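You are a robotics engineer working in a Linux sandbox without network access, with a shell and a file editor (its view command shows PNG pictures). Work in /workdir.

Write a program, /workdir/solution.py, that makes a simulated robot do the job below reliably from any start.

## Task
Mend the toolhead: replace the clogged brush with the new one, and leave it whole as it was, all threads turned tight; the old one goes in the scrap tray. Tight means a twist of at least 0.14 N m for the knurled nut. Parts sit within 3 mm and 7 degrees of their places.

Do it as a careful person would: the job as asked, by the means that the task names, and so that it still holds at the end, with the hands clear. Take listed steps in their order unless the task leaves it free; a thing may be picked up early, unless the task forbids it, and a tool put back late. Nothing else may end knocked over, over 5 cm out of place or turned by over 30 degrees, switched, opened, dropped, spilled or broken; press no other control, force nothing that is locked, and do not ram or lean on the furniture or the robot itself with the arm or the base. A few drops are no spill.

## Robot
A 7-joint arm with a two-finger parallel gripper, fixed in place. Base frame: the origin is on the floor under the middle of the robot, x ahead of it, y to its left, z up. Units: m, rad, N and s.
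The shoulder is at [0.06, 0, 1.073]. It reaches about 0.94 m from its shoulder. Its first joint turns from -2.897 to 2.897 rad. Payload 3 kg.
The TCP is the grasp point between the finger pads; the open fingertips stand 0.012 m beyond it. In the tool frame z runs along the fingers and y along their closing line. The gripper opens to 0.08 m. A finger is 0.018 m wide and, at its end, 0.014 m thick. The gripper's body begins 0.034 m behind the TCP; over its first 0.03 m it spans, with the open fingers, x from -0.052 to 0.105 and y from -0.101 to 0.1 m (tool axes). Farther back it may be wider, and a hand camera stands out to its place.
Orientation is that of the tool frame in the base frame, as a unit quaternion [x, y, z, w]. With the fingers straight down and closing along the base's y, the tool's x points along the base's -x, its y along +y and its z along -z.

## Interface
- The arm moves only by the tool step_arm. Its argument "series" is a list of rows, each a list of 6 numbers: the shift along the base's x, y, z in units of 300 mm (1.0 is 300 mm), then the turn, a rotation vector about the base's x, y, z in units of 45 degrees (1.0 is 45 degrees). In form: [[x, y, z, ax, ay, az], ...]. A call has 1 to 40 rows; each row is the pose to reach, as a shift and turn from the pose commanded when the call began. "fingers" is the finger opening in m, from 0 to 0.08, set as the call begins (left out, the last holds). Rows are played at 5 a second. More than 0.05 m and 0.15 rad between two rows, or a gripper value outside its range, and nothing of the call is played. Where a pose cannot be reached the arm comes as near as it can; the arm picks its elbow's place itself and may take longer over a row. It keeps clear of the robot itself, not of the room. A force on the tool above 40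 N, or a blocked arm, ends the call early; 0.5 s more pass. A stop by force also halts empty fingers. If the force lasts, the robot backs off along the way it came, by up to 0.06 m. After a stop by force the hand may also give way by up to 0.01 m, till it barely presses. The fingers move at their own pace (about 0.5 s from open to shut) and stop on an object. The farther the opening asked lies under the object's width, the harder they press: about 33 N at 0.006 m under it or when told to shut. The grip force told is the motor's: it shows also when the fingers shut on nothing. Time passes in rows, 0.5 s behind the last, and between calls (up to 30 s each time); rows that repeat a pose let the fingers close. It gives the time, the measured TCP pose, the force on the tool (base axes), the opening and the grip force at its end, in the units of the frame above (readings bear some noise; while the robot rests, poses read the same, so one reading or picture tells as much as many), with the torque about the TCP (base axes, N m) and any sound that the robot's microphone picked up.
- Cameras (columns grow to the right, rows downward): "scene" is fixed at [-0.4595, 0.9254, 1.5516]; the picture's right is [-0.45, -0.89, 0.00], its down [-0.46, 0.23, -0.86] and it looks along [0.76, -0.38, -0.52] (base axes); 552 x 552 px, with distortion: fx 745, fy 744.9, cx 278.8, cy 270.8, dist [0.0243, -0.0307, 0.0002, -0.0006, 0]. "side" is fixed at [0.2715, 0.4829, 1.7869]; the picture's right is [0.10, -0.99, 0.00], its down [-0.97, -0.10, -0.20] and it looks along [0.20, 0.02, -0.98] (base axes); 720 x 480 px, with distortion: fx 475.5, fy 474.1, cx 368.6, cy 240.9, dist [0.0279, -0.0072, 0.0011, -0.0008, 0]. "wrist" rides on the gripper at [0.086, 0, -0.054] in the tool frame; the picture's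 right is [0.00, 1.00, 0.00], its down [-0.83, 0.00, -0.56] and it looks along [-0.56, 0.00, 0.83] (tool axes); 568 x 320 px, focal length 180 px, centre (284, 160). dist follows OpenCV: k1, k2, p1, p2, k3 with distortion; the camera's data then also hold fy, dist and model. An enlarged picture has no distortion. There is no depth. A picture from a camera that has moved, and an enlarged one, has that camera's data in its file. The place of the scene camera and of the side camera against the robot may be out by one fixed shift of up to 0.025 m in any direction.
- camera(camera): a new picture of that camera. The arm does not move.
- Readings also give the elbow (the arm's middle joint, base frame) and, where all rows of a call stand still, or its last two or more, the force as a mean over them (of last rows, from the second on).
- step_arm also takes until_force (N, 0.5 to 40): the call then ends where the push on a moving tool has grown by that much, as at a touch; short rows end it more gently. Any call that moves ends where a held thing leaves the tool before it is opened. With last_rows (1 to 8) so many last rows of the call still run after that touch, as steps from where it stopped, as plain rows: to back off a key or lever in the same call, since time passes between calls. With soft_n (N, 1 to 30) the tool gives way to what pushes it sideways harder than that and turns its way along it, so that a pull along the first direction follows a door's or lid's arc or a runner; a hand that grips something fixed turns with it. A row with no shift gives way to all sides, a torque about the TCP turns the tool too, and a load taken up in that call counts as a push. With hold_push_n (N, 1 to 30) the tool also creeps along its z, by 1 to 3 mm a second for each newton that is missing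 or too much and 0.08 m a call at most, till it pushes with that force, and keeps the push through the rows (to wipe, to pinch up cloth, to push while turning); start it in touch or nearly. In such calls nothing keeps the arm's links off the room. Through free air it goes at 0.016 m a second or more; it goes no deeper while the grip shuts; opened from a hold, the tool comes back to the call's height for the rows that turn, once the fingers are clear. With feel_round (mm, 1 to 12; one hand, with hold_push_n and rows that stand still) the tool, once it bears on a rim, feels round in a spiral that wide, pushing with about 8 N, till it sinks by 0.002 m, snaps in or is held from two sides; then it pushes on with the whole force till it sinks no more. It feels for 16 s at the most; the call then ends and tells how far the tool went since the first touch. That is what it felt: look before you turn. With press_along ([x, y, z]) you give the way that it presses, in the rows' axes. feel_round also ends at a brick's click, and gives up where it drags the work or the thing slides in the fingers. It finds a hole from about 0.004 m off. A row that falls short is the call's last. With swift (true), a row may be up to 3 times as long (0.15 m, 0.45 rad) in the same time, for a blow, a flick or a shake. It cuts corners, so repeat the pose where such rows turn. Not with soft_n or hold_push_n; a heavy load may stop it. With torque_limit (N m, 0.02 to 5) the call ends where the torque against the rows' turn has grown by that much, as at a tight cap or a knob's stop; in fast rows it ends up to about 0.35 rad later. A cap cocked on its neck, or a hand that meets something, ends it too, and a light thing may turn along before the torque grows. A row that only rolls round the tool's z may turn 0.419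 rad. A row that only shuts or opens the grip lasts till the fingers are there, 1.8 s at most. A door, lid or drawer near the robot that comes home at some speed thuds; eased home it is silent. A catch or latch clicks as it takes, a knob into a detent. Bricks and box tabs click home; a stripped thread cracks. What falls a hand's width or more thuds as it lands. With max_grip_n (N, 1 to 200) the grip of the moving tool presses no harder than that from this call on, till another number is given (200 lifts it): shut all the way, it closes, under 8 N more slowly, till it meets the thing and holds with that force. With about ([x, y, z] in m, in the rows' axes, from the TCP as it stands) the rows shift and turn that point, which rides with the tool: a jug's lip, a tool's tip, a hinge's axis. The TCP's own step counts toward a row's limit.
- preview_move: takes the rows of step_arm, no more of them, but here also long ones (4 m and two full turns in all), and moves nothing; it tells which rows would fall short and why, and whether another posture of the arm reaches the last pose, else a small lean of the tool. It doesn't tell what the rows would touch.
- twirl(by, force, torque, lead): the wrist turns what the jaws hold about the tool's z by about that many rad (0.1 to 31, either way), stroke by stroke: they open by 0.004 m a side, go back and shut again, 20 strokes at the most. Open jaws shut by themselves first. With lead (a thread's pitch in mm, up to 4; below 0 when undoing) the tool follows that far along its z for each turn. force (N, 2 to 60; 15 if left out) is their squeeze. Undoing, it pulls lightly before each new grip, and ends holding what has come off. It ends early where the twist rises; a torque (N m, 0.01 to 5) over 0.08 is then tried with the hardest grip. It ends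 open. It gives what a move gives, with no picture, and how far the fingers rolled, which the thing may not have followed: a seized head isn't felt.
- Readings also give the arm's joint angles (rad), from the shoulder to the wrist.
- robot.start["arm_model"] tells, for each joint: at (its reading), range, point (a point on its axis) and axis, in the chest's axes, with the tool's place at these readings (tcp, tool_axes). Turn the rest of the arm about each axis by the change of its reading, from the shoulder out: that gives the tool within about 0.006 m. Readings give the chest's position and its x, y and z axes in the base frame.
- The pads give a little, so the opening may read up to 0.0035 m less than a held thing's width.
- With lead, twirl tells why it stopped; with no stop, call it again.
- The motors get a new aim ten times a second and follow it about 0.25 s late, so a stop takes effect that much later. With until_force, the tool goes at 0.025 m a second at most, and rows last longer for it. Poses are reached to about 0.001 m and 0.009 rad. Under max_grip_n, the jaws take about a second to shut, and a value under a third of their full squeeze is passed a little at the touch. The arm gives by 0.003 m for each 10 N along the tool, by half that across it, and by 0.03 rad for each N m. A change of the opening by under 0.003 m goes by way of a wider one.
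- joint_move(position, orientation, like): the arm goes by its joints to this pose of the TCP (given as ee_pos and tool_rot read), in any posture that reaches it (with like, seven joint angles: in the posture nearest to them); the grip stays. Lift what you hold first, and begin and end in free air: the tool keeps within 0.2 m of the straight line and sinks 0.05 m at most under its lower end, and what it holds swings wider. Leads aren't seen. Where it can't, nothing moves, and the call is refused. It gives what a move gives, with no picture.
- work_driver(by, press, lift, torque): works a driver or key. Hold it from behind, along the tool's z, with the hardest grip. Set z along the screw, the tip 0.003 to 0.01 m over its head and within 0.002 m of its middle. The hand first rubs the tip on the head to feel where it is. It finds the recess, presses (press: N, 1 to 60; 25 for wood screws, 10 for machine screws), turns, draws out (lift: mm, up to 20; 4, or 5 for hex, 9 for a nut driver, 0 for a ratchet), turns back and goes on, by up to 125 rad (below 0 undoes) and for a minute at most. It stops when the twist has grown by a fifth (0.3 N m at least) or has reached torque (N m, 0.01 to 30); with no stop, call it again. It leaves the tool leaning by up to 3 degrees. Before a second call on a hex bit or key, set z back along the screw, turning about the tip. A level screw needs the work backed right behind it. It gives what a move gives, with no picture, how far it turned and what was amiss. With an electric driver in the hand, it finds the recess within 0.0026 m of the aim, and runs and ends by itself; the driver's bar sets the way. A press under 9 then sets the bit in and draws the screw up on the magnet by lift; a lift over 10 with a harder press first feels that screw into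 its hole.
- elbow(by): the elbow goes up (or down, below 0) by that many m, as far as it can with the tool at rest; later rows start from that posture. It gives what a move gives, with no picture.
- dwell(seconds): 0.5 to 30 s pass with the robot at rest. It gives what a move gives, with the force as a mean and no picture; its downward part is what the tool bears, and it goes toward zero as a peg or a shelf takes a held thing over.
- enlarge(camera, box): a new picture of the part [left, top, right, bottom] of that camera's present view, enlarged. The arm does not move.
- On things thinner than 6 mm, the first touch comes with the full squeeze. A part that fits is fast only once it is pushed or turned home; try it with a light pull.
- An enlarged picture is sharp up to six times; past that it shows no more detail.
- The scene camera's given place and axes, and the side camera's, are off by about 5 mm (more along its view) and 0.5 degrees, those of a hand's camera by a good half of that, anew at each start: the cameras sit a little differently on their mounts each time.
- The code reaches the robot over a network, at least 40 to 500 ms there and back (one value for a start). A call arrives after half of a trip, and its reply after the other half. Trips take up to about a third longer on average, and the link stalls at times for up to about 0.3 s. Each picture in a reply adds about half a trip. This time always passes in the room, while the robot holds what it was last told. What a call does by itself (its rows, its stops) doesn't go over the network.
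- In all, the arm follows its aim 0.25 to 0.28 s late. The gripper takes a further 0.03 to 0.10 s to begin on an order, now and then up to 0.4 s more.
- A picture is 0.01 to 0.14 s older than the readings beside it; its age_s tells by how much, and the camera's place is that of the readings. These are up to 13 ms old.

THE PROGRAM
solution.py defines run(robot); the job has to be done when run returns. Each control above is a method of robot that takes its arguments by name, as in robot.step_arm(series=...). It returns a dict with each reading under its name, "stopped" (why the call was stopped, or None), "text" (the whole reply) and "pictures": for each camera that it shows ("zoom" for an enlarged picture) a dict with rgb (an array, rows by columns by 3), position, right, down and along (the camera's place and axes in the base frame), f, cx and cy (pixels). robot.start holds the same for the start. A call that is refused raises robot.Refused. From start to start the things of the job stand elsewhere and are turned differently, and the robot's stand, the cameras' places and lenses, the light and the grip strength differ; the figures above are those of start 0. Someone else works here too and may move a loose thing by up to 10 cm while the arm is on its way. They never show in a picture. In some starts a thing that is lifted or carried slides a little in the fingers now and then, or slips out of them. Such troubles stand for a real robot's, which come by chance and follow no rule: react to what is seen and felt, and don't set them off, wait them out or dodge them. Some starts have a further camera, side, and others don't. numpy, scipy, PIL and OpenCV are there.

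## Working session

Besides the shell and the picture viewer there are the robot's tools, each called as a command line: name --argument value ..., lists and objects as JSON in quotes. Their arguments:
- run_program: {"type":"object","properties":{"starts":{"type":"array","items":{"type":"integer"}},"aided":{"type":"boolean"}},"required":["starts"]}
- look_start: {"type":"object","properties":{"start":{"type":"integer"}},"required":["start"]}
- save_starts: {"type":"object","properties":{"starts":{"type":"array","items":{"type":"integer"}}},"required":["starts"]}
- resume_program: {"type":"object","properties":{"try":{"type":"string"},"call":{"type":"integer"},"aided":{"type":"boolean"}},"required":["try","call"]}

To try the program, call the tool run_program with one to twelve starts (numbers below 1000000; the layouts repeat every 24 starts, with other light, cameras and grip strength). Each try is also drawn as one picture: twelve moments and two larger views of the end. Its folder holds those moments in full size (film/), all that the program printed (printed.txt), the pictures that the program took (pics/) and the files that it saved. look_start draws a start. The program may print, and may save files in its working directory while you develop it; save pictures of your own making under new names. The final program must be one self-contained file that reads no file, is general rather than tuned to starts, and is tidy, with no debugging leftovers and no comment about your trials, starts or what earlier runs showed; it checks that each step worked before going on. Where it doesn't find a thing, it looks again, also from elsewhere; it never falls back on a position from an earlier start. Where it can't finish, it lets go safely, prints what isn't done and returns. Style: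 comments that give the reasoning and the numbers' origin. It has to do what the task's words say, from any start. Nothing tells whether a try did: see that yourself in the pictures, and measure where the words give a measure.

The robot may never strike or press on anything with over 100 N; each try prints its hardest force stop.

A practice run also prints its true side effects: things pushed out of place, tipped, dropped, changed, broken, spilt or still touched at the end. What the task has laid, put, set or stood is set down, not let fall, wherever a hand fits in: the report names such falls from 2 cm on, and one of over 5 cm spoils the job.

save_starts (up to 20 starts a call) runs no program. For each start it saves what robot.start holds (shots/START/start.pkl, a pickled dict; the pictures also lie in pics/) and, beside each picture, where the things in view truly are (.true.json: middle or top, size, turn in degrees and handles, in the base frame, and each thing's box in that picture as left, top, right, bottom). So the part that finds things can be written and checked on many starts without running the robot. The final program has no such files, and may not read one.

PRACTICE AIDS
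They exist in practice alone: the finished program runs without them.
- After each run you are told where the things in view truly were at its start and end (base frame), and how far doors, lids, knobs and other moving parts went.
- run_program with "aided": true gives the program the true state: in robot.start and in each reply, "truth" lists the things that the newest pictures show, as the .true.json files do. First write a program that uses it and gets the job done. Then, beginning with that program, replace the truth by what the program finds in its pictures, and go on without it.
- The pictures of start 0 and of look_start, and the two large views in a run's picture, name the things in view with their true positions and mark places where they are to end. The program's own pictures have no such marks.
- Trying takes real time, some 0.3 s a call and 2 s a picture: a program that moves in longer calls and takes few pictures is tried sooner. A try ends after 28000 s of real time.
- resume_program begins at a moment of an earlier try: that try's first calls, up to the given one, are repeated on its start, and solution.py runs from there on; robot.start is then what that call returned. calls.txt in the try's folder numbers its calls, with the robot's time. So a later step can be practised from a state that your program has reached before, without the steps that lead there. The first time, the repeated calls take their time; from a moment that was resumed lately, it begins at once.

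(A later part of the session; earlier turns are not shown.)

View /workdir/runs/032_start105/film.png

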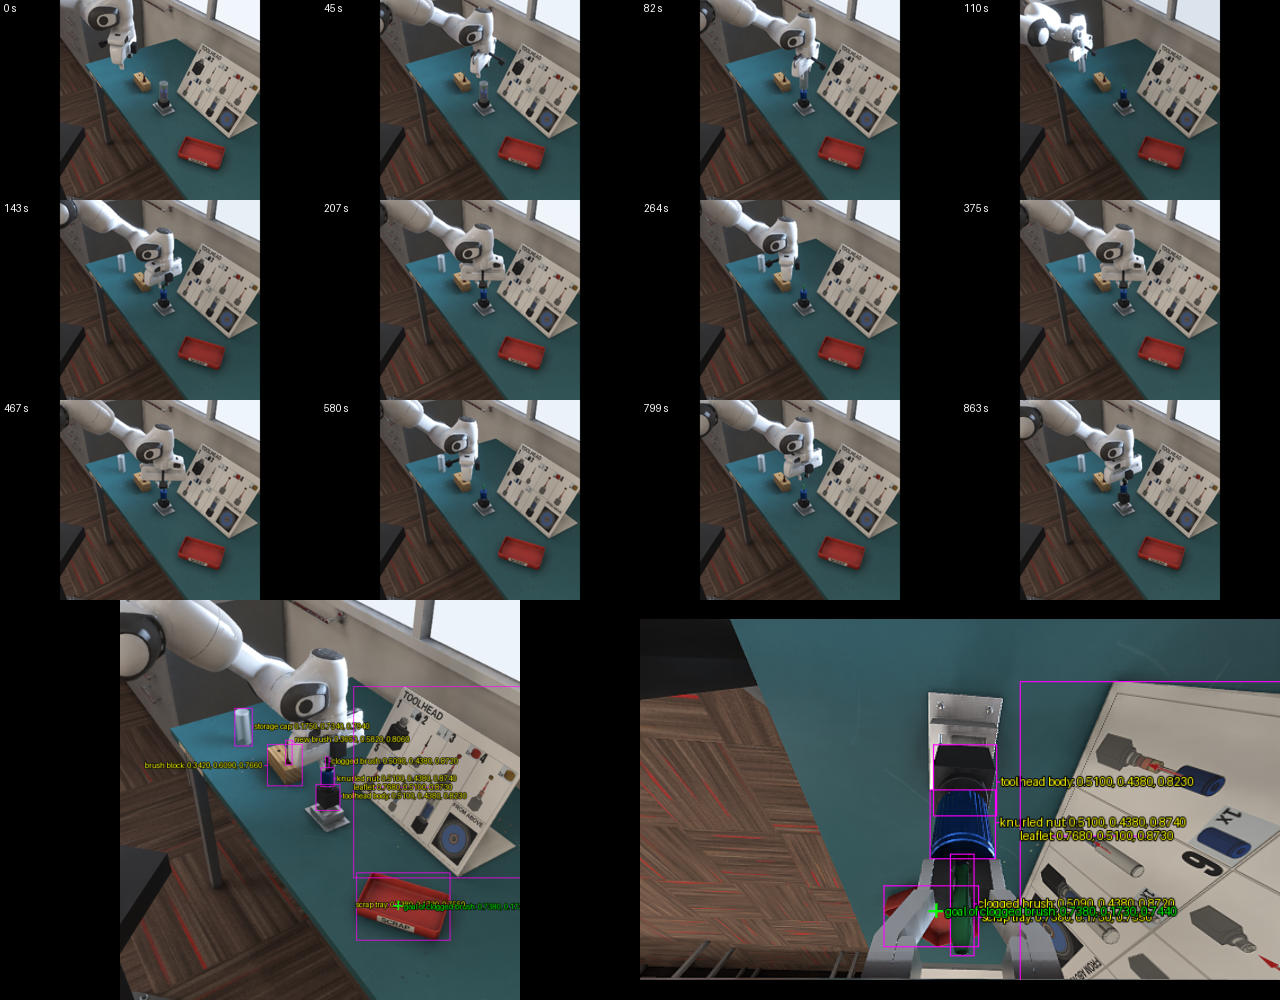

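```bash
cd /workdir && ls && wc -l src/*.py && cat src/vision.py
```

```text
build.sh
dev.py
drops.pkl
e1.py
f1.py
gt.py
lib.py
montage.py
old
pics
reheld.py
rims.py
runs
shots
show.sh
solution.py
src
start0
sub.py
t1.py
t2.py
t3.py
tables.pkl
tr.py
   188 src/arm.py
   154 src/hooks.py
   584 src/job.py
   438 src/scene.py
   345 src/shapes.py
   380 src/vision.py
  2089 total
import copy
from contextlib import suppress
from dataclasses import dataclass
from functools import partial

import cv2
import numpy as np
from scipy import ndimage
from scipy.spatial.transform import Rotation as Rot

MM = 0.001
UP = np.array([0.0, 0.0, 1.0])


def heading(yaw):
    return np.array([np.cos(yaw), np.sin(yaw), 0.0])


def turn(axis, angle):
    """Rotation matrix about the x, y or z axis."""
    return Rot.from_euler(axis, angle).as_matrix()


def wrap(angle):
    return (angle + np.pi) % (2 * np.pi) - np.pi


# ---------------------------------------------------------------------------------------------
# Shapes. A shape is a list of pieces along its own z; sizes are given in mm.
# ---------------------------------------------------------------------------------------------

SQUARE = np.column_stack([np.interp(np.arange(65) / 16, range(5), c) for c in ([1, -1, -1, 1, 1], [1, 1, -1, -1, 1])])
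ROUND = np.array([heading(a)[:2] for a in np.linspace(0, 2 * np.pi, 41)])
ALONG = np.linspace(0, 1, 11)[:, None]


class Piece:
    """A box (a, b: half sides) or a cone (a, b: radii at z0 and z1), its axis at (x, y).

    'solid' pieces hide what lies behind them; 'lines' names the edges that show in pictures:
    b(ottom), t(op) and s(ides).
    """

    def __init__(self, kind, a, b, z0, z1, x=0.0, y=0.0, bore=0.0, solid=True, lines="bts"):
        self.kind, self.solid, self.lines = kind, solid, lines
        self.a, self.b, self.z0, self.z1, self.bore = a * MM, b * MM, z0 * MM, z1 * MM, bore * MM
        self.centre = np.array([x * MM, y * MM, 0.0])

    def rim(self, z, radius):
        """A closed chain of points round the piece at height z."""
        flat = SQUARE * [self.a, self.b] if self.kind == "box" else ROUND * radius
        return np.c_[flat, np.full(len(flat), z)] + self.centre

    def edges(self, eye):
        """Short segments (starts, ends) along the edges, as seen from eye in the shape's frame."""
        foot, top = self.rim(self.z0, self.a), self.rim(self.z1, self.b)
        chains = [chain for key, chain in (("b", foot), ("t", top)) if key in self.lines]
        if "s" in self.lines and self.kind == "box":
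            chains += [foot[k] + ALONG * (top[k] - foot[k]) for k in range(0, 64, 16)]
        elif "s" in self.lines:
            # The outline of a cone runs where the line of sight grazes it.
            e = eye - self.centre
            r_eye = self.a + (self.b - self.a) * (e[2] - self.z0) / (self.z1 - self.z0)
            graze = np.arccos(np.clip(r_eye / max(np.hypot(e[0], e[1]), 1e-6), -1, 1))
            for side in (graze, -graze):
                d = heading(np.arctan2(e[1], e[0]) + side)
                low, high = self.a * d + self.z0 * UP, self.b * d + self.z1 * UP
                chains.append(self.centre + low + ALONG * (high - low))
        chains = chains or [np.zeros((1, 3))]
        return np.vstack([c[:-1] for c in chains]), np.vstack([c[1:] for c in chains])

    def gaps(self, points):
        """How far each point is from the piece, taken as a box or a rod; 0 inside it."""
        p = np.abs(points - self.centre - (self.z0 + self.z1) / 2 * UP)
        across = p[:, :2] - [self.a, self.b] if self.kind == "box" else np.hypot(p[:, :1], p[:, 1:2]) - self.a
        return np.linalg.norm(np.maximum(np.c_[across, p[:, 2] - (self.z1 - self.z0) / 2], 0), axis=1)

    def hides(self, points, eye):
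        """Which points lie behind this piece. It is shrunk a little, so as not to hide its own edges."""
        skin = 0.25 * MM
        p = points - self.centre
        d = eye - points
        d = np.where(np.abs(d) < 1e-9, 1e-9, d)
        ends = (np.array([self.z0 + skin, self.z1 - skin])[:, None] - p[:, 2]) / d[:, 2]
        enter, leave = np.maximum(ends.min(0), 0), np.minimum(ends.max(0), 1)
        if self.kind == "box":
            for k, half in enumerate((self.a - skin, self.b - skin)):
                ends = (np.array([-half, half])[:, None] - p[:, k]) / d[:, k]
                enter, leave = np.maximum(enter, ends.min(0)), np.minimum(leave, ends.max(0))
            return enter < leave
        nearest = np.minimum(np.maximum(-(p * d)[:, :2].sum(1) / (d * d)[:, :2].sum(1), enter), leave)
        off_axis = [np.linalg.norm((p + d * t[:, None])[:, :2], axis=1) for t in (nearest, enter, leave)]
        radius = self.a + (self.b - self.a) * (p[:, 2] + d[:, 2] * nearest - self.z0) / (self.z1 - self.z0)
        return (enter < leave) & (off_axis[0] < radius - skin) & (np.maximum(*off_axis[1:]) > self.bore + skin)


def box(half_x, half_y, z0, z1, **more):
    return Piece("box", half_x, half_y, z0, z1, **more)


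def cone(r0, r1, z0, z1, **more):
    return Piece("cone", r0, r1, z0, z1, **more)


def rod(r, z0, z1, **more):
    return Piece("cone", r, r, z0, z1, **more)


def circle(r, z, **more):
    return Piece("cone", r, r, z - 1, z, solid=False, lines="t", **more)


def raised(shape, height):
    """The shape, that many mm up its axis."""
    pieces = [copy.copy(piece) for piece in shape]
    for piece in pieces:
        piece.z0, piece.z1 = piece.z0 + height * MM, piece.z1 + height * MM
    return pieces


def rims(shape, pose):
    """Points round the foot and the top of each piece of a shape: one array a piece."""
    return [pose.out(np.vstack([piece.rim(piece.z0, piece.a), piece.rim(piece.z1, piece.b)])) for piece in shape]


class Pose:
    """A frame: its origin p and its axes R (columns)."""

    def __init__(self, p, R=np.eye(3)):
        self.p, self.R = np.array(p, float), np.array(R, float)

    def __mul__(self, other):
        return Pose(self.p + self.R @ other.p, self.R @ other.R)

    def inverse(self):
        return Pose(-self.R.T @ self.p, self.R.T)

    def out(self, points):
        return np.asarray(points) @ self.R.T + self.p

    def into(self, points):
        return (np.asarray(points) - self.p) @ self.R

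    def moved(self, shift):
        return Pose(self.p + shift, self.R)

    def turned(self, yaw, point):
        """Turned about the plumb line through that point."""
        return Pose(point, turn("z", yaw)) * self.moved(-point)

    def varied(self, change):
        """Shifted by change[:3] and turned by the rotation vector change[3:], in its own axes."""
        return self * Pose(change[:3], cv2.Rodrigues(np.array(change[3:6], float))[0])

    @property
    def axis(self):
        return self.R[:, 2]

    @property
    def yaw(self):
        return np.arctan2(self.R[1, 0], self.R[0, 0])


def standing(x, y, z, yaw=0.0):
    return Pose([x, y, z], turn("z", yaw))


def hidden(points, eye, bodies):
    """Which points the bodies, a list of (shape, pose), hide from the eye."""
    out = np.zeros(len(points), bool)
    for shape, pose in bodies:
        p, e = pose.into(points), pose.into(eye)
        for piece in shape:
            if piece.solid:
                out |= piece.hides(p, e)
    return out


# ---------------------------------------------------------------------------------------------
# Pictures of the wrist camera
# ---------------------------------------------------------------------------------------------

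# The camera's nominal place on the tool (columns: right, down, along), from the robot's data.
MOUNT = Pose([0.086, 0.0, -0.054], np.array([[0, 1, 0], [-0.8269, 0, -0.5623], [-0.5623, 0, 0.8269]]).T)
PALM = 34 * MM      # behind the TCP


def fingers_shape(opening):
    """The fingers and the palm in the tool frame, a little oversize, to blank them out of pictures."""
    half = opening / MM / 2
    shape = [box(16, 104, -70, -33.5)]
    for side in (-1, 1):
        shape.append(box(10.5, 8.5, -12, 13, y=side * (half + 7.5)))
        shape.append(box(12, 14, -40, -8, y=side * (half + 15)))
    return shape


class View:
    """One picture with its camera. 'error' is the mount's error (shift, rotation vector)."""

    def __init__(self, picture, opening, error):
        axes = np.array([picture["right"], picture["down"], picture["along"]], float).T
        self.given = Pose(picture["position"], Rot.from_matrix(axes).as_matrix())
        self.tool = self.given * Pose(MOUNT.p, Rot.from_matrix(MOUNT.R).as_matrix()).inverse()
        self.camera = self.given.varied(error)
        self.hand = (fingers_shape(opening), self.tool)
        self.f = picture["f"]
        self.centre = np.array([picture["cx"], picture["cy"]]) - 0.5   # OpenCV counts from pixel middles
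        self.rgb = picture["rgb"].astype(np.float32)
        self.size = np.array(self.rgb.shape[1::-1])
        # Edges are judged against the picture's own brightness, which differs with the light.
        self.image = cv2.GaussianBlur(self.rgb, (0, 0), 0.7) / max(np.median(self.rgb.max(2)), 40)
        self.fields = {}

    def project(self, points, camera=None):
        q = (camera or self.camera).into(points)
        return q[..., :2] / np.maximum(q[..., 2:], 0.01) * self.f + self.centre

    def scale(self, point):
        """Pixels per m at that point."""
        return self.f / max(self.camera.into(point)[2], 0.02)

    def inside(self, uv, margin=2):
        return ((uv > margin) & (uv < self.size - 1 - margin)).all(-1)

    def sample(self, image, uv):
        uv = uv.astype(np.float32)
        return cv2.remap(image, uv[..., 0], uv[..., 1], cv2.INTER_LINEAR, borderMode=cv2.BORDER_REPLICATE)

    def uncovered(self, bodies):
        """A picture that is 0 where the hand or these bodies are, and 1 elsewhere."""
        mask = np.ones(self.rgb.shape[:2], np.float32)
        for shape, pose in [self.hand, *bodies]:
            for points in rims(shape, pose):
                corners = np.clip(self.project(points), -3000, 3000).round().astype(np.int32)
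                cv2.fillConvexPoly(mask, cv2.convexHull(corners), 0)
        return mask

    def field(self, blur):
        """The edges, smeared by blur pixels. The doubled angle keeps their direction and drops their sign."""
        blur = 1.3 ** np.round(np.log(max(blur, 0.6)) / np.log(1.3))
        if blur not in self.fields:
            gx = cv2.Sobel(self.image, cv2.CV_32F, 1, 0) / 8
            gy = cv2.Sobel(self.image, cv2.CV_32F, 0, 1) / 8
            xx, xy, yy = (gx * gx).sum(2), (gx * gy).sum(2), (gy * gy).sum(2)
            field = np.dstack([xx - yy, 2 * xy]) / (xx + yy + EDGE ** 2)[..., None]
            self.fields[blur] = cv2.GaussianBlur(field, (0, 0), blur) * np.float32(blur)
        return self.fields[blur]

    def meet(self, uv, z):
        """Where the rays through these pixels meet the level z."""
        rays = np.c_[(np.atleast_2d(uv) - self.centre) / self.f, np.ones(len(np.atleast_2d(uv)))] @ self.camera.R.T
        return self.camera.p + rays * ((z - self.camera.p[2]) / rays[:, 2])[:, None]


def segments(shape, pose, eye):
    """Starts and ends of all edge segments of a shape, in the base frame."""
    local = pose.into(eye)
    parts = [piece.edges(local) for piece in shape]
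    return pose.out(np.vstack([p[0] for p in parts])), pose.out(np.vstack([p[1] for p in parts]))


def outline(view, shape, pose, others=()):
    """The edges that should show: (indices, points, pixels, normals in the picture, lengths in pixels)."""
    eye = view.camera.p
    starts, ends = segments(shape, pose, eye)
    points = (starts + ends) / 2
    uv = view.project(points)
    along = view.project(ends) - view.project(starts)
    length = np.linalg.norm(along, axis=1)
    seen = view.inside(uv) & (length > 0.05) & ~hidden(points, eye, [(shape, pose), view.hand, *others])
    k = np.flatnonzero(seen)
    return k, points[k], uv[k], along[k, ::-1] * [1, -1] / length[k, None], length[k]


# A step of this share of the picture's brightness per pixel counts as half an edge; grain is about 0.01.
EDGE = 0.035


def scan(view, shape, poses, shifts, grain, others=()):
    """Tries each pose with each shift, and gives the score of all: how well the outline lies on edges.

    grain is the spacing of the trials (m); the edges are smeared that wide, so none falls between two.
    """
    field = view.field(0.6 * grain * view.scale(poses[0].p))
    scores = np.zeros((len(poses), len(shifts)))
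    for i, pose in enumerate(poses):
        _, points, _, n, length = outline(view, shape, pose, others)
        if len(points) < 10:
            continue
        uv = view.project(points[None] + shifts[:, None])
        match = (view.sample(field, uv) * np.c_[n[:, 0] ** 2 - n[:, 1] ** 2, 2 * n[:, 0] * n[:, 1]]).sum(2)
        scores[i] = (match * view.inside(uv)) @ length / length.sum()
    return scores


def nearest_edges(view, uv, normals, reach):
    """For each outline point the offset (pixels) of the best edge within reach, and its strength (0 to 1)."""
    steps = np.arange(-np.ceil(reach) - 1, np.ceil(reach) + 1.1, 0.5)
    tangents = normals[:, ::-1] * [1, -1]
    line = uv[:, None] + steps[None, :, None] * normals[:, None]
    profile = sum(view.sample(view.image, line + s * tangents[:, None]) for s in (-1.2, 0, 1.2)) / 3
    slope = np.linalg.norm(profile[:, 2:] - profile[:, :-2], axis=2)
    at, mid, before, after = steps[2:-2], slope[:, 1:-1], slope[:, :-2], slope[:, 2:]
    strength = mid ** 2 / (mid ** 2 + EDGE ** 2) * (mid >= before) * (mid > after)
    best = (strength * mid ** 0.25 * np.exp(-(at / reach) ** 2)).argmax(1)
    k = np.arange(len(uv)), best
    vertex = 0.5 * (before[k] - after[k]) / np.minimum(before[k] - 2 * mid[k] + after[k], -1e-9)
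    return at[best] + 0.5 * np.clip(vertex, -0.5, 0.5), strength[k]


def match(view, shape, pose, reach, others=()):
    """Pairs the outline with the picture's edges: (indices, edge pixels, normals, weights)."""
    k, _, uv, normals, length = outline(view, shape, pose, others)
    if len(k) == 0:
        return k, uv, normals, length
    offset, strength = nearest_edges(view, uv, normals, max(reach * view.scale(pose.p), 1.5))
    return k, uv + offset[:, None] * normals, normals, strength * length / 10


def support(views, shape, pose, others=()):
    """The share of the outline that has an edge right under it: within 0.6 mm, as the shapes are no truer."""
    found, whole = 0.0, 1e-9
    for view in views:
        _, _, uv, normals, length = outline(view, shape, pose, others)
        if len(uv):
            scale = view.scale(pose.p)
            offset, strength = nearest_edges(view, uv, normals, max(0.8 * MM * scale, 1.5))
            found += (strength * (np.abs(offset) < max(0.6 * MM * scale, 0.9))) @ length / scale
            whole += length.sum() / scale
    return found / whole


def solve(views, pairs, model, start, prior, spread):
    """Robust least squares: the parameters that lay the outline on its paired edges.

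    model(parameters) gives (shape, pose, mount error or None); spread is how far each may lie from prior.
    """
    def misses(parameters):
        shape, pose, error = model(parameters)
        out = []
        for view, (k, edges, normals, _) in zip(views, pairs):
            camera = view.camera if error is None else view.given.varied(error)
            starts, ends = segments(shape, pose, camera.p)
            out.append(((view.project((starts[k] + ends[k]) / 2, camera) - edges) * normals).sum(1))
        return np.concatenate(out)

    weights = np.concatenate([p[3] for p in pairs])
    x = np.array(start, float)
    slopes = None
    for _ in range(6):
        miss = misses(x)
        if len(miss) == 0:
            break
        if slopes is None:
            slopes = np.column_stack([(misses(x + 0.01 * s) - miss) / 0.01 for s in np.diag(spread)])
        width = max(1.5 * np.median(np.abs(miss)), 0.7)
        w = weights / (1 + (miss / width) ** 2) ** 2
        normal = slopes.T @ (slopes * w[:, None]) + np.eye(len(x))
        x -= spread * np.linalg.solve(normal, slopes.T @ (w * miss) + (x - prior) / spread)
    return x


def refine(views, model, start, spread, others=(), reaches=(2 * MM, 1.2 * MM, 0.7 * MM, 0.5 * MM)):
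    """Draws the model onto the edges, looking less far each round. Gives parameters and support."""
    x, spread = np.array(start, float), np.array(spread, float)
    for reach in reaches:
        shape, pose, error = model(x)
        if error is not None:
            for view in views:
                view.camera = view.given.varied(error)
        pairs = [match(view, shape, pose, reach, others) for view in views]
        x = solve(views, pairs, model, x, np.array(start, float), spread)
    return x, support(views, *model(x)[:2], others)


def grid(half, step):
    """Level shifts out to half, as an array of vectors."""
    line = np.arange(-round(half / step), round(half / step) + 1) * step
    return np.array([[x, y, 0.0] for x in line for y in line])
```

```bash
cd /workdir && cat src/shapes.py
```

```text
# ---------------------------------------------------------------------------------------------
# The things of the job. Sizes in mm, as measured on the parts; z = 0 is each one's foot.
# ---------------------------------------------------------------------------------------------

# The dock's plate and pocket, and the toolhead's black cube where it leaves the pocket.
DOCK = [box(55, 36.1, 0, 3, lines="t"), box(32, 32.1, 3, 25, lines="t"), box(22.5, 22.5, 25, 54, lines="b"),
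        rod(19, 54, 62, lines=""), rod(11.7, 62, 78, lines="")]
# The cap is clear, so its inner rims show too.
CAP = [rod(22, 0, 106.8, solid=False), cone(22, 19.7, 106.8, 108.8, solid=False, lines="t"),
       circle(20, 104.8), circle(19.6, 0)]
NUT = [rod(16.2, 0, 43.2, bore=6.5), circle(5.9, 43), circle(6.7, 44), circle(12.5, 0)]
# The rubber buffer and the brass sleeve are alike but for their colour.
RING = [rod(10.5, 0, 11.7, bore=5.2), circle(5.2, 0.2), circle(5.2, 11.5)]
# The brushes have the same handle and collar; on the old one dried paint thickens the ferrule and the bristles.
HANDLE = [cone(1.6, 3.5, 0, 48, lines="bs"), rod(9.4, 48, 58), rod(4.1, 58, 73, lines="s"),
          cone(4.1, 3.5, 73, 87, lines="st")]
NEW_BRUSH = HANDLE + [rod(3.45, 87, 99, lines="st"), cone(3.4, 2.8, 99, 108.5, lines="st"),
                      cone(2.8, 3.3, 108.5, 112.5, lines="s"), cone(3.3, 2.6, 112.5, 118, lines="s"),
                      cone(2.6, 0.8, 118, 123, lines="s")]
OLD_BRUSH = HANDLE + [rod(3.7, 87, 109, lines="s"), cone(3.7, 4.2, 109, 113, lines="s"),
                      cone(4.2, 3.3, 113, 119, lines="s"), cone(3.3, 1.2, 119, 123, lines="s")]
BRUSH_LENGTH = 124 * MM
BLOCK = [box(65, 25, 0, 52)]
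# The tray is 30 high, but its rim is rounded.
TRAY = [box(90, 55, 0, 28.3, solid=False, lines="t")]

# In the order in which lost things are searched for: what may carry or hide another comes first.
SHAPES = {"dock": DOCK, "block": BLOCK, "tray": TRAY, "cap": CAP, "nut": NUT, "old brush": OLD_BRUSH,
          "new brush": NEW_BRUSH, "sleeve": RING, "buffer": RING}
OBLONG = ("dock", "tray", "block")
RINGS = ["buffer", "sleeve"]      # from the bottom up
BRUSHES = ("old brush", "new brush")

# Height of each part's foot over the table in the whole toolhead.
SEAT = {"old brush": 30 * MM, "new brush": 30 * MM, "buffer": 88 * MM, "sleeve": 100 * MM, "nut": 72 * MM,
        "cap": 54 * MM}
RING_SEATS = (58 * MM, 70 * MM)   # the feet of the two rings, along a brush
THREAD = 5.5 * MM                 # the nut's travel: 3.5 turns of 1.5 mm
BLOCK_HOLE = 35 * MM              # each of the block's two holes, from its middle
BLOCK_SEAT = 4 * MM               # the foot of a brush that stands in the block
FLOORS = {"tray": 4 * MM, "block": 52 * MM, "dock": 3 * MM}      # where a part may come to lie, over the table

# A fit counts if this share of the outline lies on edges. A thing that is there gives over 0.6, most 0.8.
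SURE = 0.52


def top_of(shape):
    return max(piece.z1 for piece in shape)


def middle_of(shape, pose):
    return pose.out(top_of(shape) / 2 * UP)


def is_level(pose):
    """Whether a part lies, or leans far, rather than stands on either end."""
    return abs(pose.axis[2]) < 0.9


def direction_of(pose):
    """The way in which the top of a part that lies points."""
    return np.arctan2(pose.axis[1], pose.axis[0])


def flipped(shape, pose):
    """The pose with foot and top exchanged."""
    return pose * Pose(top_of(shape) * UP, turn("x", np.pi))


def lying(name, direction, prop=0.0):
    """The pose of a part on its side, its middle over the origin and its top toward that direction.

    prop is how far its top (below 0: its foot) is raised by leaning on something, in rad.
    """
    shape = SHAPES[name]
    # A brush rests on its collar and its tip.
    R = turn("z", direction) @ turn("y", np.pi / 2 - (prop or (-0.11 if name in BRUSHES else 0.0)))
    half = top_of(shape) / 2
    return Pose(max(*(piece.a for piece in shape), half * abs(prop)) * UP - half * R[:, 2], R)


def resting(name, any_way):
    """The poses in which a thing can rest on the floor at the origin: upright only, or any way."""
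    if name in OBLONG:
        return [standing(0, 0, 0, yaw) for yaw in np.radians(np.arange(0, 180, 7.5))]
    if name in BRUSHES:      # flat, or with one end on the tray's rim
        return [lying(name, d, prop) for d in np.radians(np.arange(0, 360, 5)) for prop in (0, 0.27, -0.27)]
    poses = [standing(0, 0, 0)] + [standing(0, 0, 12 * MM)] * (name == "sleeve")      # that one on the buffer
    # End for end the round parts look nearly alike; a closer look settles that later.
    return poses + [lying(name, d) for d in np.radians(np.arange(0, 180, 10)) if any_way]


def ramp(value, none, full):
    return np.clip((value - none) / (full - none), 0, 1)


def colour(rgb, name):
    """How much each pixel has this colour (0 to 1). Ratios of channels hardly change with the light.

    As (green against red, green against blue) the table is about (0.23, 0), metal and the cap (0, 0),
    wood (-0.1, 0.15), the tray (-0.48, 0.05), the buffer (-0.47, 0.17), brass (-0.13, 0.4), the nut (0.4, -0.33),
    a brush's handle (-0.2, 0) and the dried paint (0.36, 0.24).
    """
    if name.startswith("not "):
        return 1 - colour(rgb, name[4:])
    r, g, b = np.moveaxis(rgb + 4, -1, 0)
    green, yellow = (g - r) / (g + r), (g - b) / (g + b)
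    # Each test ramps from a value that rules the colour out to one that is sure.
    tests = {"table": [(green, 0.05, 0.11), (yellow, -0.2, -0.14)],
             "metal": [(np.abs(green), 0.09, 0.05), (yellow, 0.09, 0.05)],
             "pale": [(green, 0.2, 0.13), (green, -0.2, -0.1), (np.abs(yellow), 0.1, 0.06)],
             "wood": [(green, -0.35, -0.27), (yellow - green, 0.04, 0.12), (yellow, 0.02, 0.07)],
             "brass": [(green, -0.34, -0.26), (green, 0.2, 0.12), (yellow, 0.16, 0.24)],
             "red": [(green, -0.15, -0.3)],
             "blue": [(yellow, -0.1, -0.2)],
             "maroon": [(green, 0.0, -0.1), (yellow, 0.13, 0.08)],
             "paint": [(green, 0.14, 0.24), (yellow, 0.08, 0.15)]}
    return np.prod([ramp(*test) for test in tests[name]], axis=0)


def spread_over(xs, ys, zs):
    return np.array([[x, y, z] for x in xs for y in ys for z in zs], float) * MM


# Each thing's colours, and points on and beside it that show them.
LOOKS = {"dock": {"metal": spread_over((-48, -38, 38, 48), (-28, 0, 28), (3,))},
         "tray": {"red": spread_over((-75, -25, 25, 75), (-40, 0, 40), (28,))},
         "block": {"wood": spread_over((-55, -18, 0, 18, 55), (-17, 17), (52,))},
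         "nut": {"blue": spread_over((-8, 8), (-8, 8), (8, 22, 36))},
         "cap": {"pale": spread_over((-9, 9), (-9, 9), (15, 55, 95))},
         "buffer": {"red": spread_over((-5, 5), (-5, 5), (6,)), "not red": spread_over((0,), (-22, 22), (-8, 6, 20))},
         "sleeve": {"brass": spread_over((-5, 5), (-5, 5), (6,))},
         "old brush": {"paint": spread_over((0,), (0,), (102, 108, 114)),
                       "not table": spread_over((0,), (0,), (30, 42, 65, 78))},
         "new brush": {"maroon": spread_over((0,), (0,), (30, 42, 53)), "metal": spread_over((0,), (0,), (92, 103)),
                       "not maroon": spread_over((0,), (-11, 11), (15, 35))}}


def search(views, name, poses, spots, grain=4 * MM, others=()):
    """Looks for a thing in any of the poses, moved to any of the spots.

    Gives the pose of each separate find, the best first.
    """
    shape = SHAPES[name]
    masks = [view.uncovered([]) for view in views]
    paints = {tint: [colour(view.rgb, tint) * mask for view, mask in zip(views, masks)] for tint in LOOKS[name]}
    plain = np.array([~hidden(spots + middle_of(shape, poses[0]), view.camera.p, others) for view in views])

    def shares(images, pose, marks, k):
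        """For each picture and each of the spots k, the images' mean over the marks."""
        points = spots[k, None] + pose.out(marks)
        return plain[:, k] * [(view.sample(image, uv) * view.inside(uv)).mean(-1)
                              for view, image in zip(views, images) for uv in [view.project(points)]]

    finds = []
    for pose in poses:
        k, worst = np.arange(len(spots)), np.ones(len(spots))
        for tint, marks in LOOKS[name].items():
            if len(k):
                # What is not wholly in one picture at least counts for less: a corner tells too little.
                seen = shares(masks, pose, marks, k)
                worst = np.minimum(worst, shares(paints[tint], pose, marks, k).sum(0) / np.maximum(seen.sum(0), 1.3))
                k, seen, worst = k[worst > 0.45], seen[:, worst > 0.45], worst[worst > 0.45]
        # The outline depends on the line of sight, so it is made anew for each 6 cm tile.
        tiles = np.floor(spots[k, :2] / 0.06) @ [1, 1000]
        for tile in (tiles == number for number in np.unique(tiles)):
            near = spots[k[tile]]
            centre = near.mean(0)
            edges = np.array([scan(view, shape, [pose.moved(centre)], near - centre, grain, others)[0] for view in views])
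            # A find in several pictures counts for more than a find in one.
            score = worst[tile] * (edges * seen[:, tile]).sum(0) / (seen[:, tile].sum(0) + 0.5)
            finds.append((score.max(), pose.moved(near[score.argmax()])))
    separate = []
    for score, pose in sorted(finds, key=lambda find: -find[0]):
        # A clear find scores about 0.7, a small or half hidden one 0.3.
        middle = middle_of(shape, pose)
        if score > 0.2 and all(np.linalg.norm(middle - middle_of(shape, other)) > 0.03 for other in separate):
            separate.append(pose)
    return separate


def fit_resting(views, shape, pose, within, others=(), loose=False):
    """The exact pose of a thing that rests within that distance of pose. Gives that and the support.

    Its height and lean are taken as known, unless loose; then it takes pictures from two sides.
    """
    middle = middle_of(shape, pose)

    def placed(x):
        R = cv2.Rodrigues(np.array(x[3:], float))[0]
        return Pose(middle + x[:3] + R @ (pose.p - middle), R @ pose.R)

    grain = max(within / 8, 0.7 * MM)
    shifts = np.vstack([grid(within, grain) + z * UP for z in (np.arange(-6, 6.1, 2) * MM if loose else [0])])
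    # A step of turn moves the thing's ends by about 1.5 mm.
    step = max(1.5 * MM / np.linalg.norm(np.vstack(rims(shape, pose)) - middle, axis=1).max(), 0.02)
    turnable = shape[0].kind == "box" or is_level(pose)
    yaws = step * np.arange(-5, 6) if turnable else [0]
    trials = [placed([0, 0, 0, 0, 0, yaw]) for yaw in yaws]
    scores = sum(scan(view, shape, trials, shifts, grain, others) for view in views)
    i, j = np.unravel_index(scores.argmax(), scores.shape)
    rise, lean = (3 * MM, 0.08) if loose else (0.05 * MM, 1e-6)
    x, fit = refine(views, lambda x: (shape, placed(x), None), [*shifts[j], 0, 0, yaws[i]],
                        [3 * MM, 3 * MM, rise, lean, lean, 0.05 if turnable else 1e-6], others)
    return placed(x), fit


def ring_colour(views, name, pose, others):
    """The share of a ring's face and side, as far as they show, that has its colour."""
    ring = RING[0]
    points = pose.out(np.vstack([ring.rim(z * MM, r * MM) for z, r in ((0, 8), (4, 10.5), (8, 10.5), (11.7, 8))]))
    shares = []
    for view in views:
        shown = points[~hidden(points, view.camera.p, [(RING, pose), view.hand, *others])]
        if len(shown):
            shares.append(view.sample(colour(view.rgb, next(iter(LOOKS[name]))), view.project(shown)[None]).ravel())
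    # Seen from straight above, the lower ring does not show at all.
    return np.concatenate(shares).mean() if sum(map(len, shares)) > 15 else 1.0


def paleness(views, pose, others):
    """How much more the cap's colour shows within its outline than 2 to 8 mm round it (0 to 1)."""
    contrasts = []
    for view in views:
        shown, pale = view.uncovered(others), colour(view.rgb, "pale")
        inside = shown * (1 - view.uncovered([(CAP, pose)]))
        away = ndimage.distance_transform_edt(inside == 0) / view.scale(pose.p)
        around = shown * (away > 2 * MM) * (away < 8 * MM)
        contrasts.append((pale * inside).sum() / (inside.sum() + 1) - (pale * around).sum() / (around.sum() + 1))
    return max(np.mean(contrasts), 0)


def fit_held(view, shape, held):
    """How a part lies in the fingers, given how it last lay (tool frame). Gives that and the support.

    The pads fix it across their closing line; it can only slide along them and swing between them.
    """
    def placed(x):
        return Pose(x[:3], cv2.Rodrigues(np.array([x[4], x[3], 0.0]))[0]) * held

    steps = np.arange(-12, 12.1) * MM
    shifts = np.array([[x, 0, z] for x in steps for z in steps])
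    swings = np.arange(-0.4, 0.41, 0.025)
    scores = scan(view, shape, [view.tool * placed([0, 0, 0, s, 0]) for s in swings], shifts @ view.tool.R.T, MM)
    # Of two like fits the nearer one is likelier.
    scores *= 1 - 0.7 * np.abs(swings)[:, None] - 8 * np.linalg.norm(shifts, axis=1)
    i, j = np.unravel_index(scores.argmax(), scores.shape)
    stayed, slid = (refine([view], lambda x: (shape, view.tool * placed(x), None), start,
                           [MM, 0.7 * MM, MM, 0.02, 0.007], reaches=(1.6 * MM, 1.2 * MM, 0.8 * MM, 0.5 * MM))
                    for start in (np.zeros(5), [*shifts[j], swings[i], 0]))
    # From one side a slide with a swing can look like neither, so it has to explain clearly more of the outline.
    x, fit = slid if 1 - slid[1] < 0.72 * (1 - stayed[1]) else stayed
    return placed(x), fit


def calibrate(views, dock):
    """The dock's pose and the wrist camera's mount error, from views of the dock from all round.

    A mount error turns with the hand and the dock does not, so the two can be told apart.
    """
    shape = DOCK + raised([rod(22.5, 0, 109, lines="")], SEAT["cap"] / MM)
    pairs, good = [], []
    for view in views:
        pose, _ = fit_resting([view], shape, dock, 14 * MM)
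        x, fit = refine([view], lambda x: (shape, standing(*x), None), [*pose.p, pose.yaw], [5 * MM] * 3 + [0.05])
        if fit > 0.5:
            pairs.append(match(view, shape, standing(*x), MM))
            good.append(view)
    if len(good) < 4:
        return dock, np.zeros(6), 0.0

    def model(x):
        return shape, standing(*x[:4]), x[4:]

    # The camera sits about 3 mm and 0.3 degrees off its given place.
    start, spread = np.r_[dock.p, dock.yaw, np.zeros(6)], np.r_[[0.02] * 3, 0.1, [4 * MM] * 3, [0.007] * 3]
    x, fit = refine(good, model, solve(good, pairs, model, start, start, spread), spread)
    return standing(*x[:4]), x[4:], fit


class Table:
    """A map of the table from wide pictures: its height, where it is bare, and where something tall stands."""

    CELL = 5 * MM

    def __init__(self, views, shoulder):
        self.views, self.foot = views, shoulder[:2]
        line = np.arange(-1.2, 1.2, self.CELL)
        self.corner = self.foot - 1.2
        self.xy = np.dstack(np.meshgrid(line, line, indexing="ij")) + self.foot
        # Only at the table's true height do the pictures, laid flat, agree on where it shows.
        levels = np.arange(shoulder[2] - 0.5, shoulder[2] - 0.2, 0.01)
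        self.z = max(levels, key=self.agreement)
        self.update([])

    def laid_flat(self, z, bodies=(), step=1):
        """For each picture and cell: whether the cell is in plain view, and whether it shows bare table."""
        xy = self.xy[::step, ::step]
        points = np.dstack([xy, np.full(xy.shape[:2], z)])
        seen, bare = [], []
        for view in self.views:
            uv = view.project(points)
            clear = cv2.erode(view.uncovered(bodies), np.ones((5, 5)))
            seen.append(view.inside(uv) & (view.camera.into(points)[..., 2] > 0.05) & (view.sample(clear, uv) > 0.5))
            bare.append(seen[-1] & (view.sample(colour(view.rgb, "table"), uv) > 0.5))
        return np.array(seen), np.array(bare)

    def agreement(self, z):
        seen, bare = self.laid_flat(z, step=2)
        shared = (seen.sum(0) > 1) & bare.any(0)
        return (bare.sum(0) == seen.sum(0))[shared].sum() / (shared.sum() + 100)

    def update(self, bodies):
        """Redraws the map, given the things that are known."""
        def hull(cells):
            outline_ = cv2.convexHull(np.array(cells, np.int32)[:, ::-1])
            return cv2.fillConvexPoly(np.zeros(self.xy.shape[:2], np.uint8), outline_, 1) > 0

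        in_frame, bare = self.laid_flat(self.z)
        seen = self.laid_flat(self.z, bodies)[0]
        # Closing bridges flecks of paint on the table; opening cuts off bluish print on other things.
        bare = ndimage.binary_opening(ndimage.binary_closing(bare.any(0), iterations=1), iterations=3)
        labels, count = ndimage.label(bare)
        if count == 0:
            raise Trouble("the table is not in view")
        self.bare = labels == np.bincount(labels[bare]).argmax()
        cells = np.argwhere(self.bare)
        self.top = hull(cells)
        # Between the robot and the table is free air. All else that is not explained counts as tall.
        air = hull([*cells, (self.foot - self.corner) / self.CELL]) & ~self.top
        explained = self.bare | ndimage.binary_dilation(air, iterations=4) | (in_frame.any(0) & ~seen.any(0))
        tall = ndimage.binary_opening(~explained, iterations=3)
        distance = ndimage.distance_transform_edt
        self.to_tall = (distance(~tall) - distance(tall)) * self.CELL
        self.to_clutter = distance(self.bare) * self.CELL
        self.to_edge = distance(self.top) * self.CELL

    def at(self, layer, points):
        cells = np.clip(((np.asarray(points)[..., :2] - self.corner) / self.CELL).round(), 0, len(layer) - 1).astype(int)
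        return layer[cells[..., 0], cells[..., 1]]

    def spots(self, where):
        return np.c_[self.xy[where], np.full(where.sum(), self.z)]
```

```bash
cd /workdir && cat src/arm.py
```

```text
# ---------------------------------------------------------------------------------------------
# The arm. A stance is [x, y, z, yaw, tilt]: the TCP, the way the wrist camera looks, and how far
# the hand leans that way (camera on top). The fingers' closing line always stays level.
# ---------------------------------------------------------------------------------------------

class Trouble(Exception):
    """A step did not come out as it should."""


class Slipped(Trouble):
    """A part has left the fingers."""


class Hopeless(Exception):
    """The job cannot be finished."""


FINGERS_DOWN = np.diag([-1.0, 1.0, -1.0])

# The hand in the tool frame fills only a cross of its given envelope: its body, the camera, a box opposite that,
# and farther back a guide handle and the flange.
HAND = [box(20, 102, -95, -34), box(47, 15, -75, -42, x=66), box(16, 18, -80, -45, x=-36),
        box(22, 22, -150, -115, x=-62, y=-62), rod(60, -270, -100)]
# The wrist is about a ball of 80 mm radius.
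WRIST = [rod(76, -30, 40), rod(60, -55, -30), rod(35, -75, -55)]


def stance(point, yaw, tilt):
    return np.r_[point, yaw, tilt]


def tool_at(s):
    return Pose(s[:3], turn("z", s[3]) @ turn("y", s[4]) @ FINGERS_DOWN)


def at_height(s, z):
    return np.r_[s[:2], z, s[3:]]


class Arm:
    # From the arm model: the wrist's centre lies 0.207 m behind the TCP and 0.088 m toward the shoulder,
    # and upper arm and forearm span 0.72 m. The last joint leaves this range of yaw about the arm's bearing.
    WRIST_BACK, WRIST_ASIDE, UPPER_ARM, FOREARM = 0.207, 0.088, 0.327, 0.393
    YAWS = np.radians(np.arange(-95, 186, 10))

    def __init__(self, robot):
        self.robot = robot
        self.shoulder = np.add(robot.start["chest position"], robot.start["arm_model"]["point"][0])
        self.error = np.zeros(6)      # of the wrist camera's mount
        self.gripped = None           # the width of what is carried
        self.read(robot.start)

    def read(self, reply):
        self.pose = Pose(reply["ee_pos"], Rot.from_quat(reply["tool_rot"]).as_matrix())
        self.opening = reply["grip_width"]
        closing, along = self.pose.R[:, 1], self.pose.R[:, 2]
        # The last joint tells which of the yaws, a full turn apart, the wrist is wound to.
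        wound = self.bearing(self.pose.p) - reply["joint angles"][6]
        yaw = wound + wrap(np.arctan2(-closing[0], closing[1]) - wound)
        self.stance = stance(self.pose.p, yaw, np.arctan2(-along @ heading(yaw), -along[2]))

    def call(self, control, **arguments):
        """Uses one of the robot's controls and takes in its readings."""
        try:
            reply = getattr(self.robot, control)(**arguments)
        except self.robot.Refused as refusal:
            raise Trouble(f"the robot refused: {refusal}") from refusal
        if "joint angles" in reply:
            self.read(reply)
        if self.gripped and ("left the tool" in (reply.get("stopped") or "") or self.empty()):
            raise Slipped("a part slipped from the fingers")
        return reply

    def empty(self):
        """Whether the fingers have shut further than what they carried would let them."""
        return self.opening < self.gripped - 3.5 * MM

    def bearing(self, point):
        return np.arctan2(point[1] - self.shoulder[1], point[0] - self.shoulder[0])

    def wrist(self, s):
        along = tool_at(s).axis
        out = s[:3] - self.WRIST_BACK * along - self.shoulder
        aside = out - along * (out @ along)
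        return self.shoulder + out - self.WRIST_ASIDE * aside / np.linalg.norm(aside)

    def bodies(self, s, opening=0.07):
        """The hand with the room between its fingers, the wrist, and the forearm's end, which rises toward the elbow."""
        wrist, half = self.wrist(s), opening / MM / 2
        forearm = wrist - 0.08 * heading(self.bearing(wrist)) + 0.04 * UP
        fingers = [box(9, half + 14, -12, 12), box(9, half + 28, -34, -12)]
        return [(HAND + fingers, tool_at(s)), (WRIST, Pose(wrist)), (WRIST, Pose(forearm))]

    def hull(self, s):
        return np.vstack([points for body in self.bodies(s) for points in rims(*body)])

    def slack(self, s):
        """How much farther the arm could stretch at this stance."""
        return self.UPPER_ARM + self.FOREARM - 5 * MM - np.linalg.norm(self.wrist(s) - self.shoulder)

    def ease(self, s):
        """The slack, or less where the wrist nears its stop: it bends back by 0.58 rad, and more if it can roll aside."""
        wrist, along = self.wrist(s), tool_at(s).axis
        out, span = heading(self.bearing(wrist)), np.linalg.norm(wrist - self.shoulder)
        cosine = (span ** 2 + self.FOREARM ** 2 - self.UPPER_ARM ** 2) / (2 * span * self.FOREARM)
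        # The forearm's axis dips 0.21 rad more than the line from the elbow to the wrist.
        dip = np.arccos(np.clip(cosine, -1, 1)) - np.arcsin((wrist - self.shoulder)[2] / span) + 0.21
        bend = np.arctan2(-along[2], along @ out) - dip
        return min(self.slack(s), self.WRIST_BACK * (bend + 0.58 + 0.4 * abs(along @ np.cross(UP, out))))

    def play(self, rows, **options):
        """Plays rows of (shift, rotation vector) in m and rad. Tells whether it ended at a touch."""
        series = (np.array(rows, float) / ([0.3] * 3 + [np.pi / 4] * 3)).tolist()
        reply = self.call("step_arm", series=series, **options)
        stopped = reply["stopped"] or ""
        if any(key.startswith("out of reach") for key in reply):
            raise Trouble("a pose is out of reach")
        if stopped and ("until_force" not in options or "blocked" in stopped):
            raise Trouble(stopped)
        return bool(stopped)

    def way_to(self, s):
        """The row that leads from the measured pose to this stance."""
        return np.r_[s[:3] - self.pose.p, Rot.from_matrix(tool_at(s).R @ self.pose.R.T).as_rotvec()]

    def move(self, goal, pace=0.03):
        """Goes straight to a stance, easing in and out, at pace m a row or less."""
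        start = self.stance
        # A row's turn is a rotation vector from the call's start, so one call turns 2.4 rad at most.
        legs = int(np.hypot(*(goal - start)[3:]) // 2.4) + 1
        for leg in range(1, legs + 1):
            here, there = self.stance, start + (goal - start) * leg / legs
            need = max(np.linalg.norm((there - here)[:3]) / pace, np.hypot(*(there - here)[3:]) / 0.14)
            n = min(int(1.6 * need) + 1, 40)
            self.play([self.way_to(here + (there - here) * (1 - np.cos(np.pi * k / n)) / 2) for k in range(1, n + 1)])

    def settle(self, goal):
        """Goes to a stance and takes out the last millimetre. The joints stick, so full corrections overshoot."""
        if np.linalg.norm(goal[:3] - self.pose.p) > 4 * MM or np.abs(goal - self.stance)[3:].max() > 0.02:
            self.move(goal, pace=0.015)
        for _ in range(3):
            way = self.way_to(goal)
            if np.linalg.norm(way[:3]) < 0.7 * MM and np.linalg.norm(way[3:]) < 0.009:
                break
            self.play([0.7 * way])

    def slide(self, goal, force=3.0, stride=8 * MM):
        """Goes up or down the plumb line through goal, in strides that each steer back onto the line.

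        Tells whether it met something on the way. A stop counts only if the next stride gets no farther.
        """
        met = None
        while abs(goal[2] - self.pose.p[2]) > 0.7 * MM:
            rest = goal[2] - self.pose.p[2]
            way = 0.5 * self.way_to(goal)
            way[2] = rest / np.ceil(abs(rest) / stride)
            n = int(abs(way[2]) / 0.02) + 1
            if self.play([way * k / n for k in range(1, n + 1)], until_force=force):
                if met is not None and abs(self.pose.p[2] - met) < 1.2 * MM:
                    return True
                met = self.pose.p[2]
            elif abs(rest) <= stride:
                break
        return False

    def fingers(self, opening):
        self.gripped = None
        self.play([np.zeros(6)] * 2, fingers=opening)

    def load(self):
        """The size of the force on the tool, as a mean over a second and a half."""
        reply = self.call("dwell", seconds=1.5)
        return np.linalg.norm(reply.get("mean force", reply["ft_force"]))

    def view(self, points=None):
        """A picture from the wrist camera: the whole frame, or enlarged to hold these points."""
        if points is None:
            return View(self.call("camera", camera="wrist")["pictures"]["wrist"], self.opening, self.error)
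        q = (self.pose * MOUNT).varied(self.error).into(points)
        size = np.array([568, 320])
        uv = np.clip(180 * q[:, :2] / np.maximum(q[:, 2:], 0.01) + size / 2, 0, size)
        # Past six times an enlarged picture shows no more.
        half = size / 2 * np.clip(((np.ptp(uv, axis=0) + 16) / size).max(), 1 / 6, 1)
        middle = np.clip((uv.min(0) + uv.max(0)) / 2, half, size - half)
        frame = [int(round(v)) for v in (*(middle - half), *(middle + half))]
        return View(self.call("enlarge", camera="wrist", box=frame)["pictures"]["zoom"], self.opening, self.error)
```

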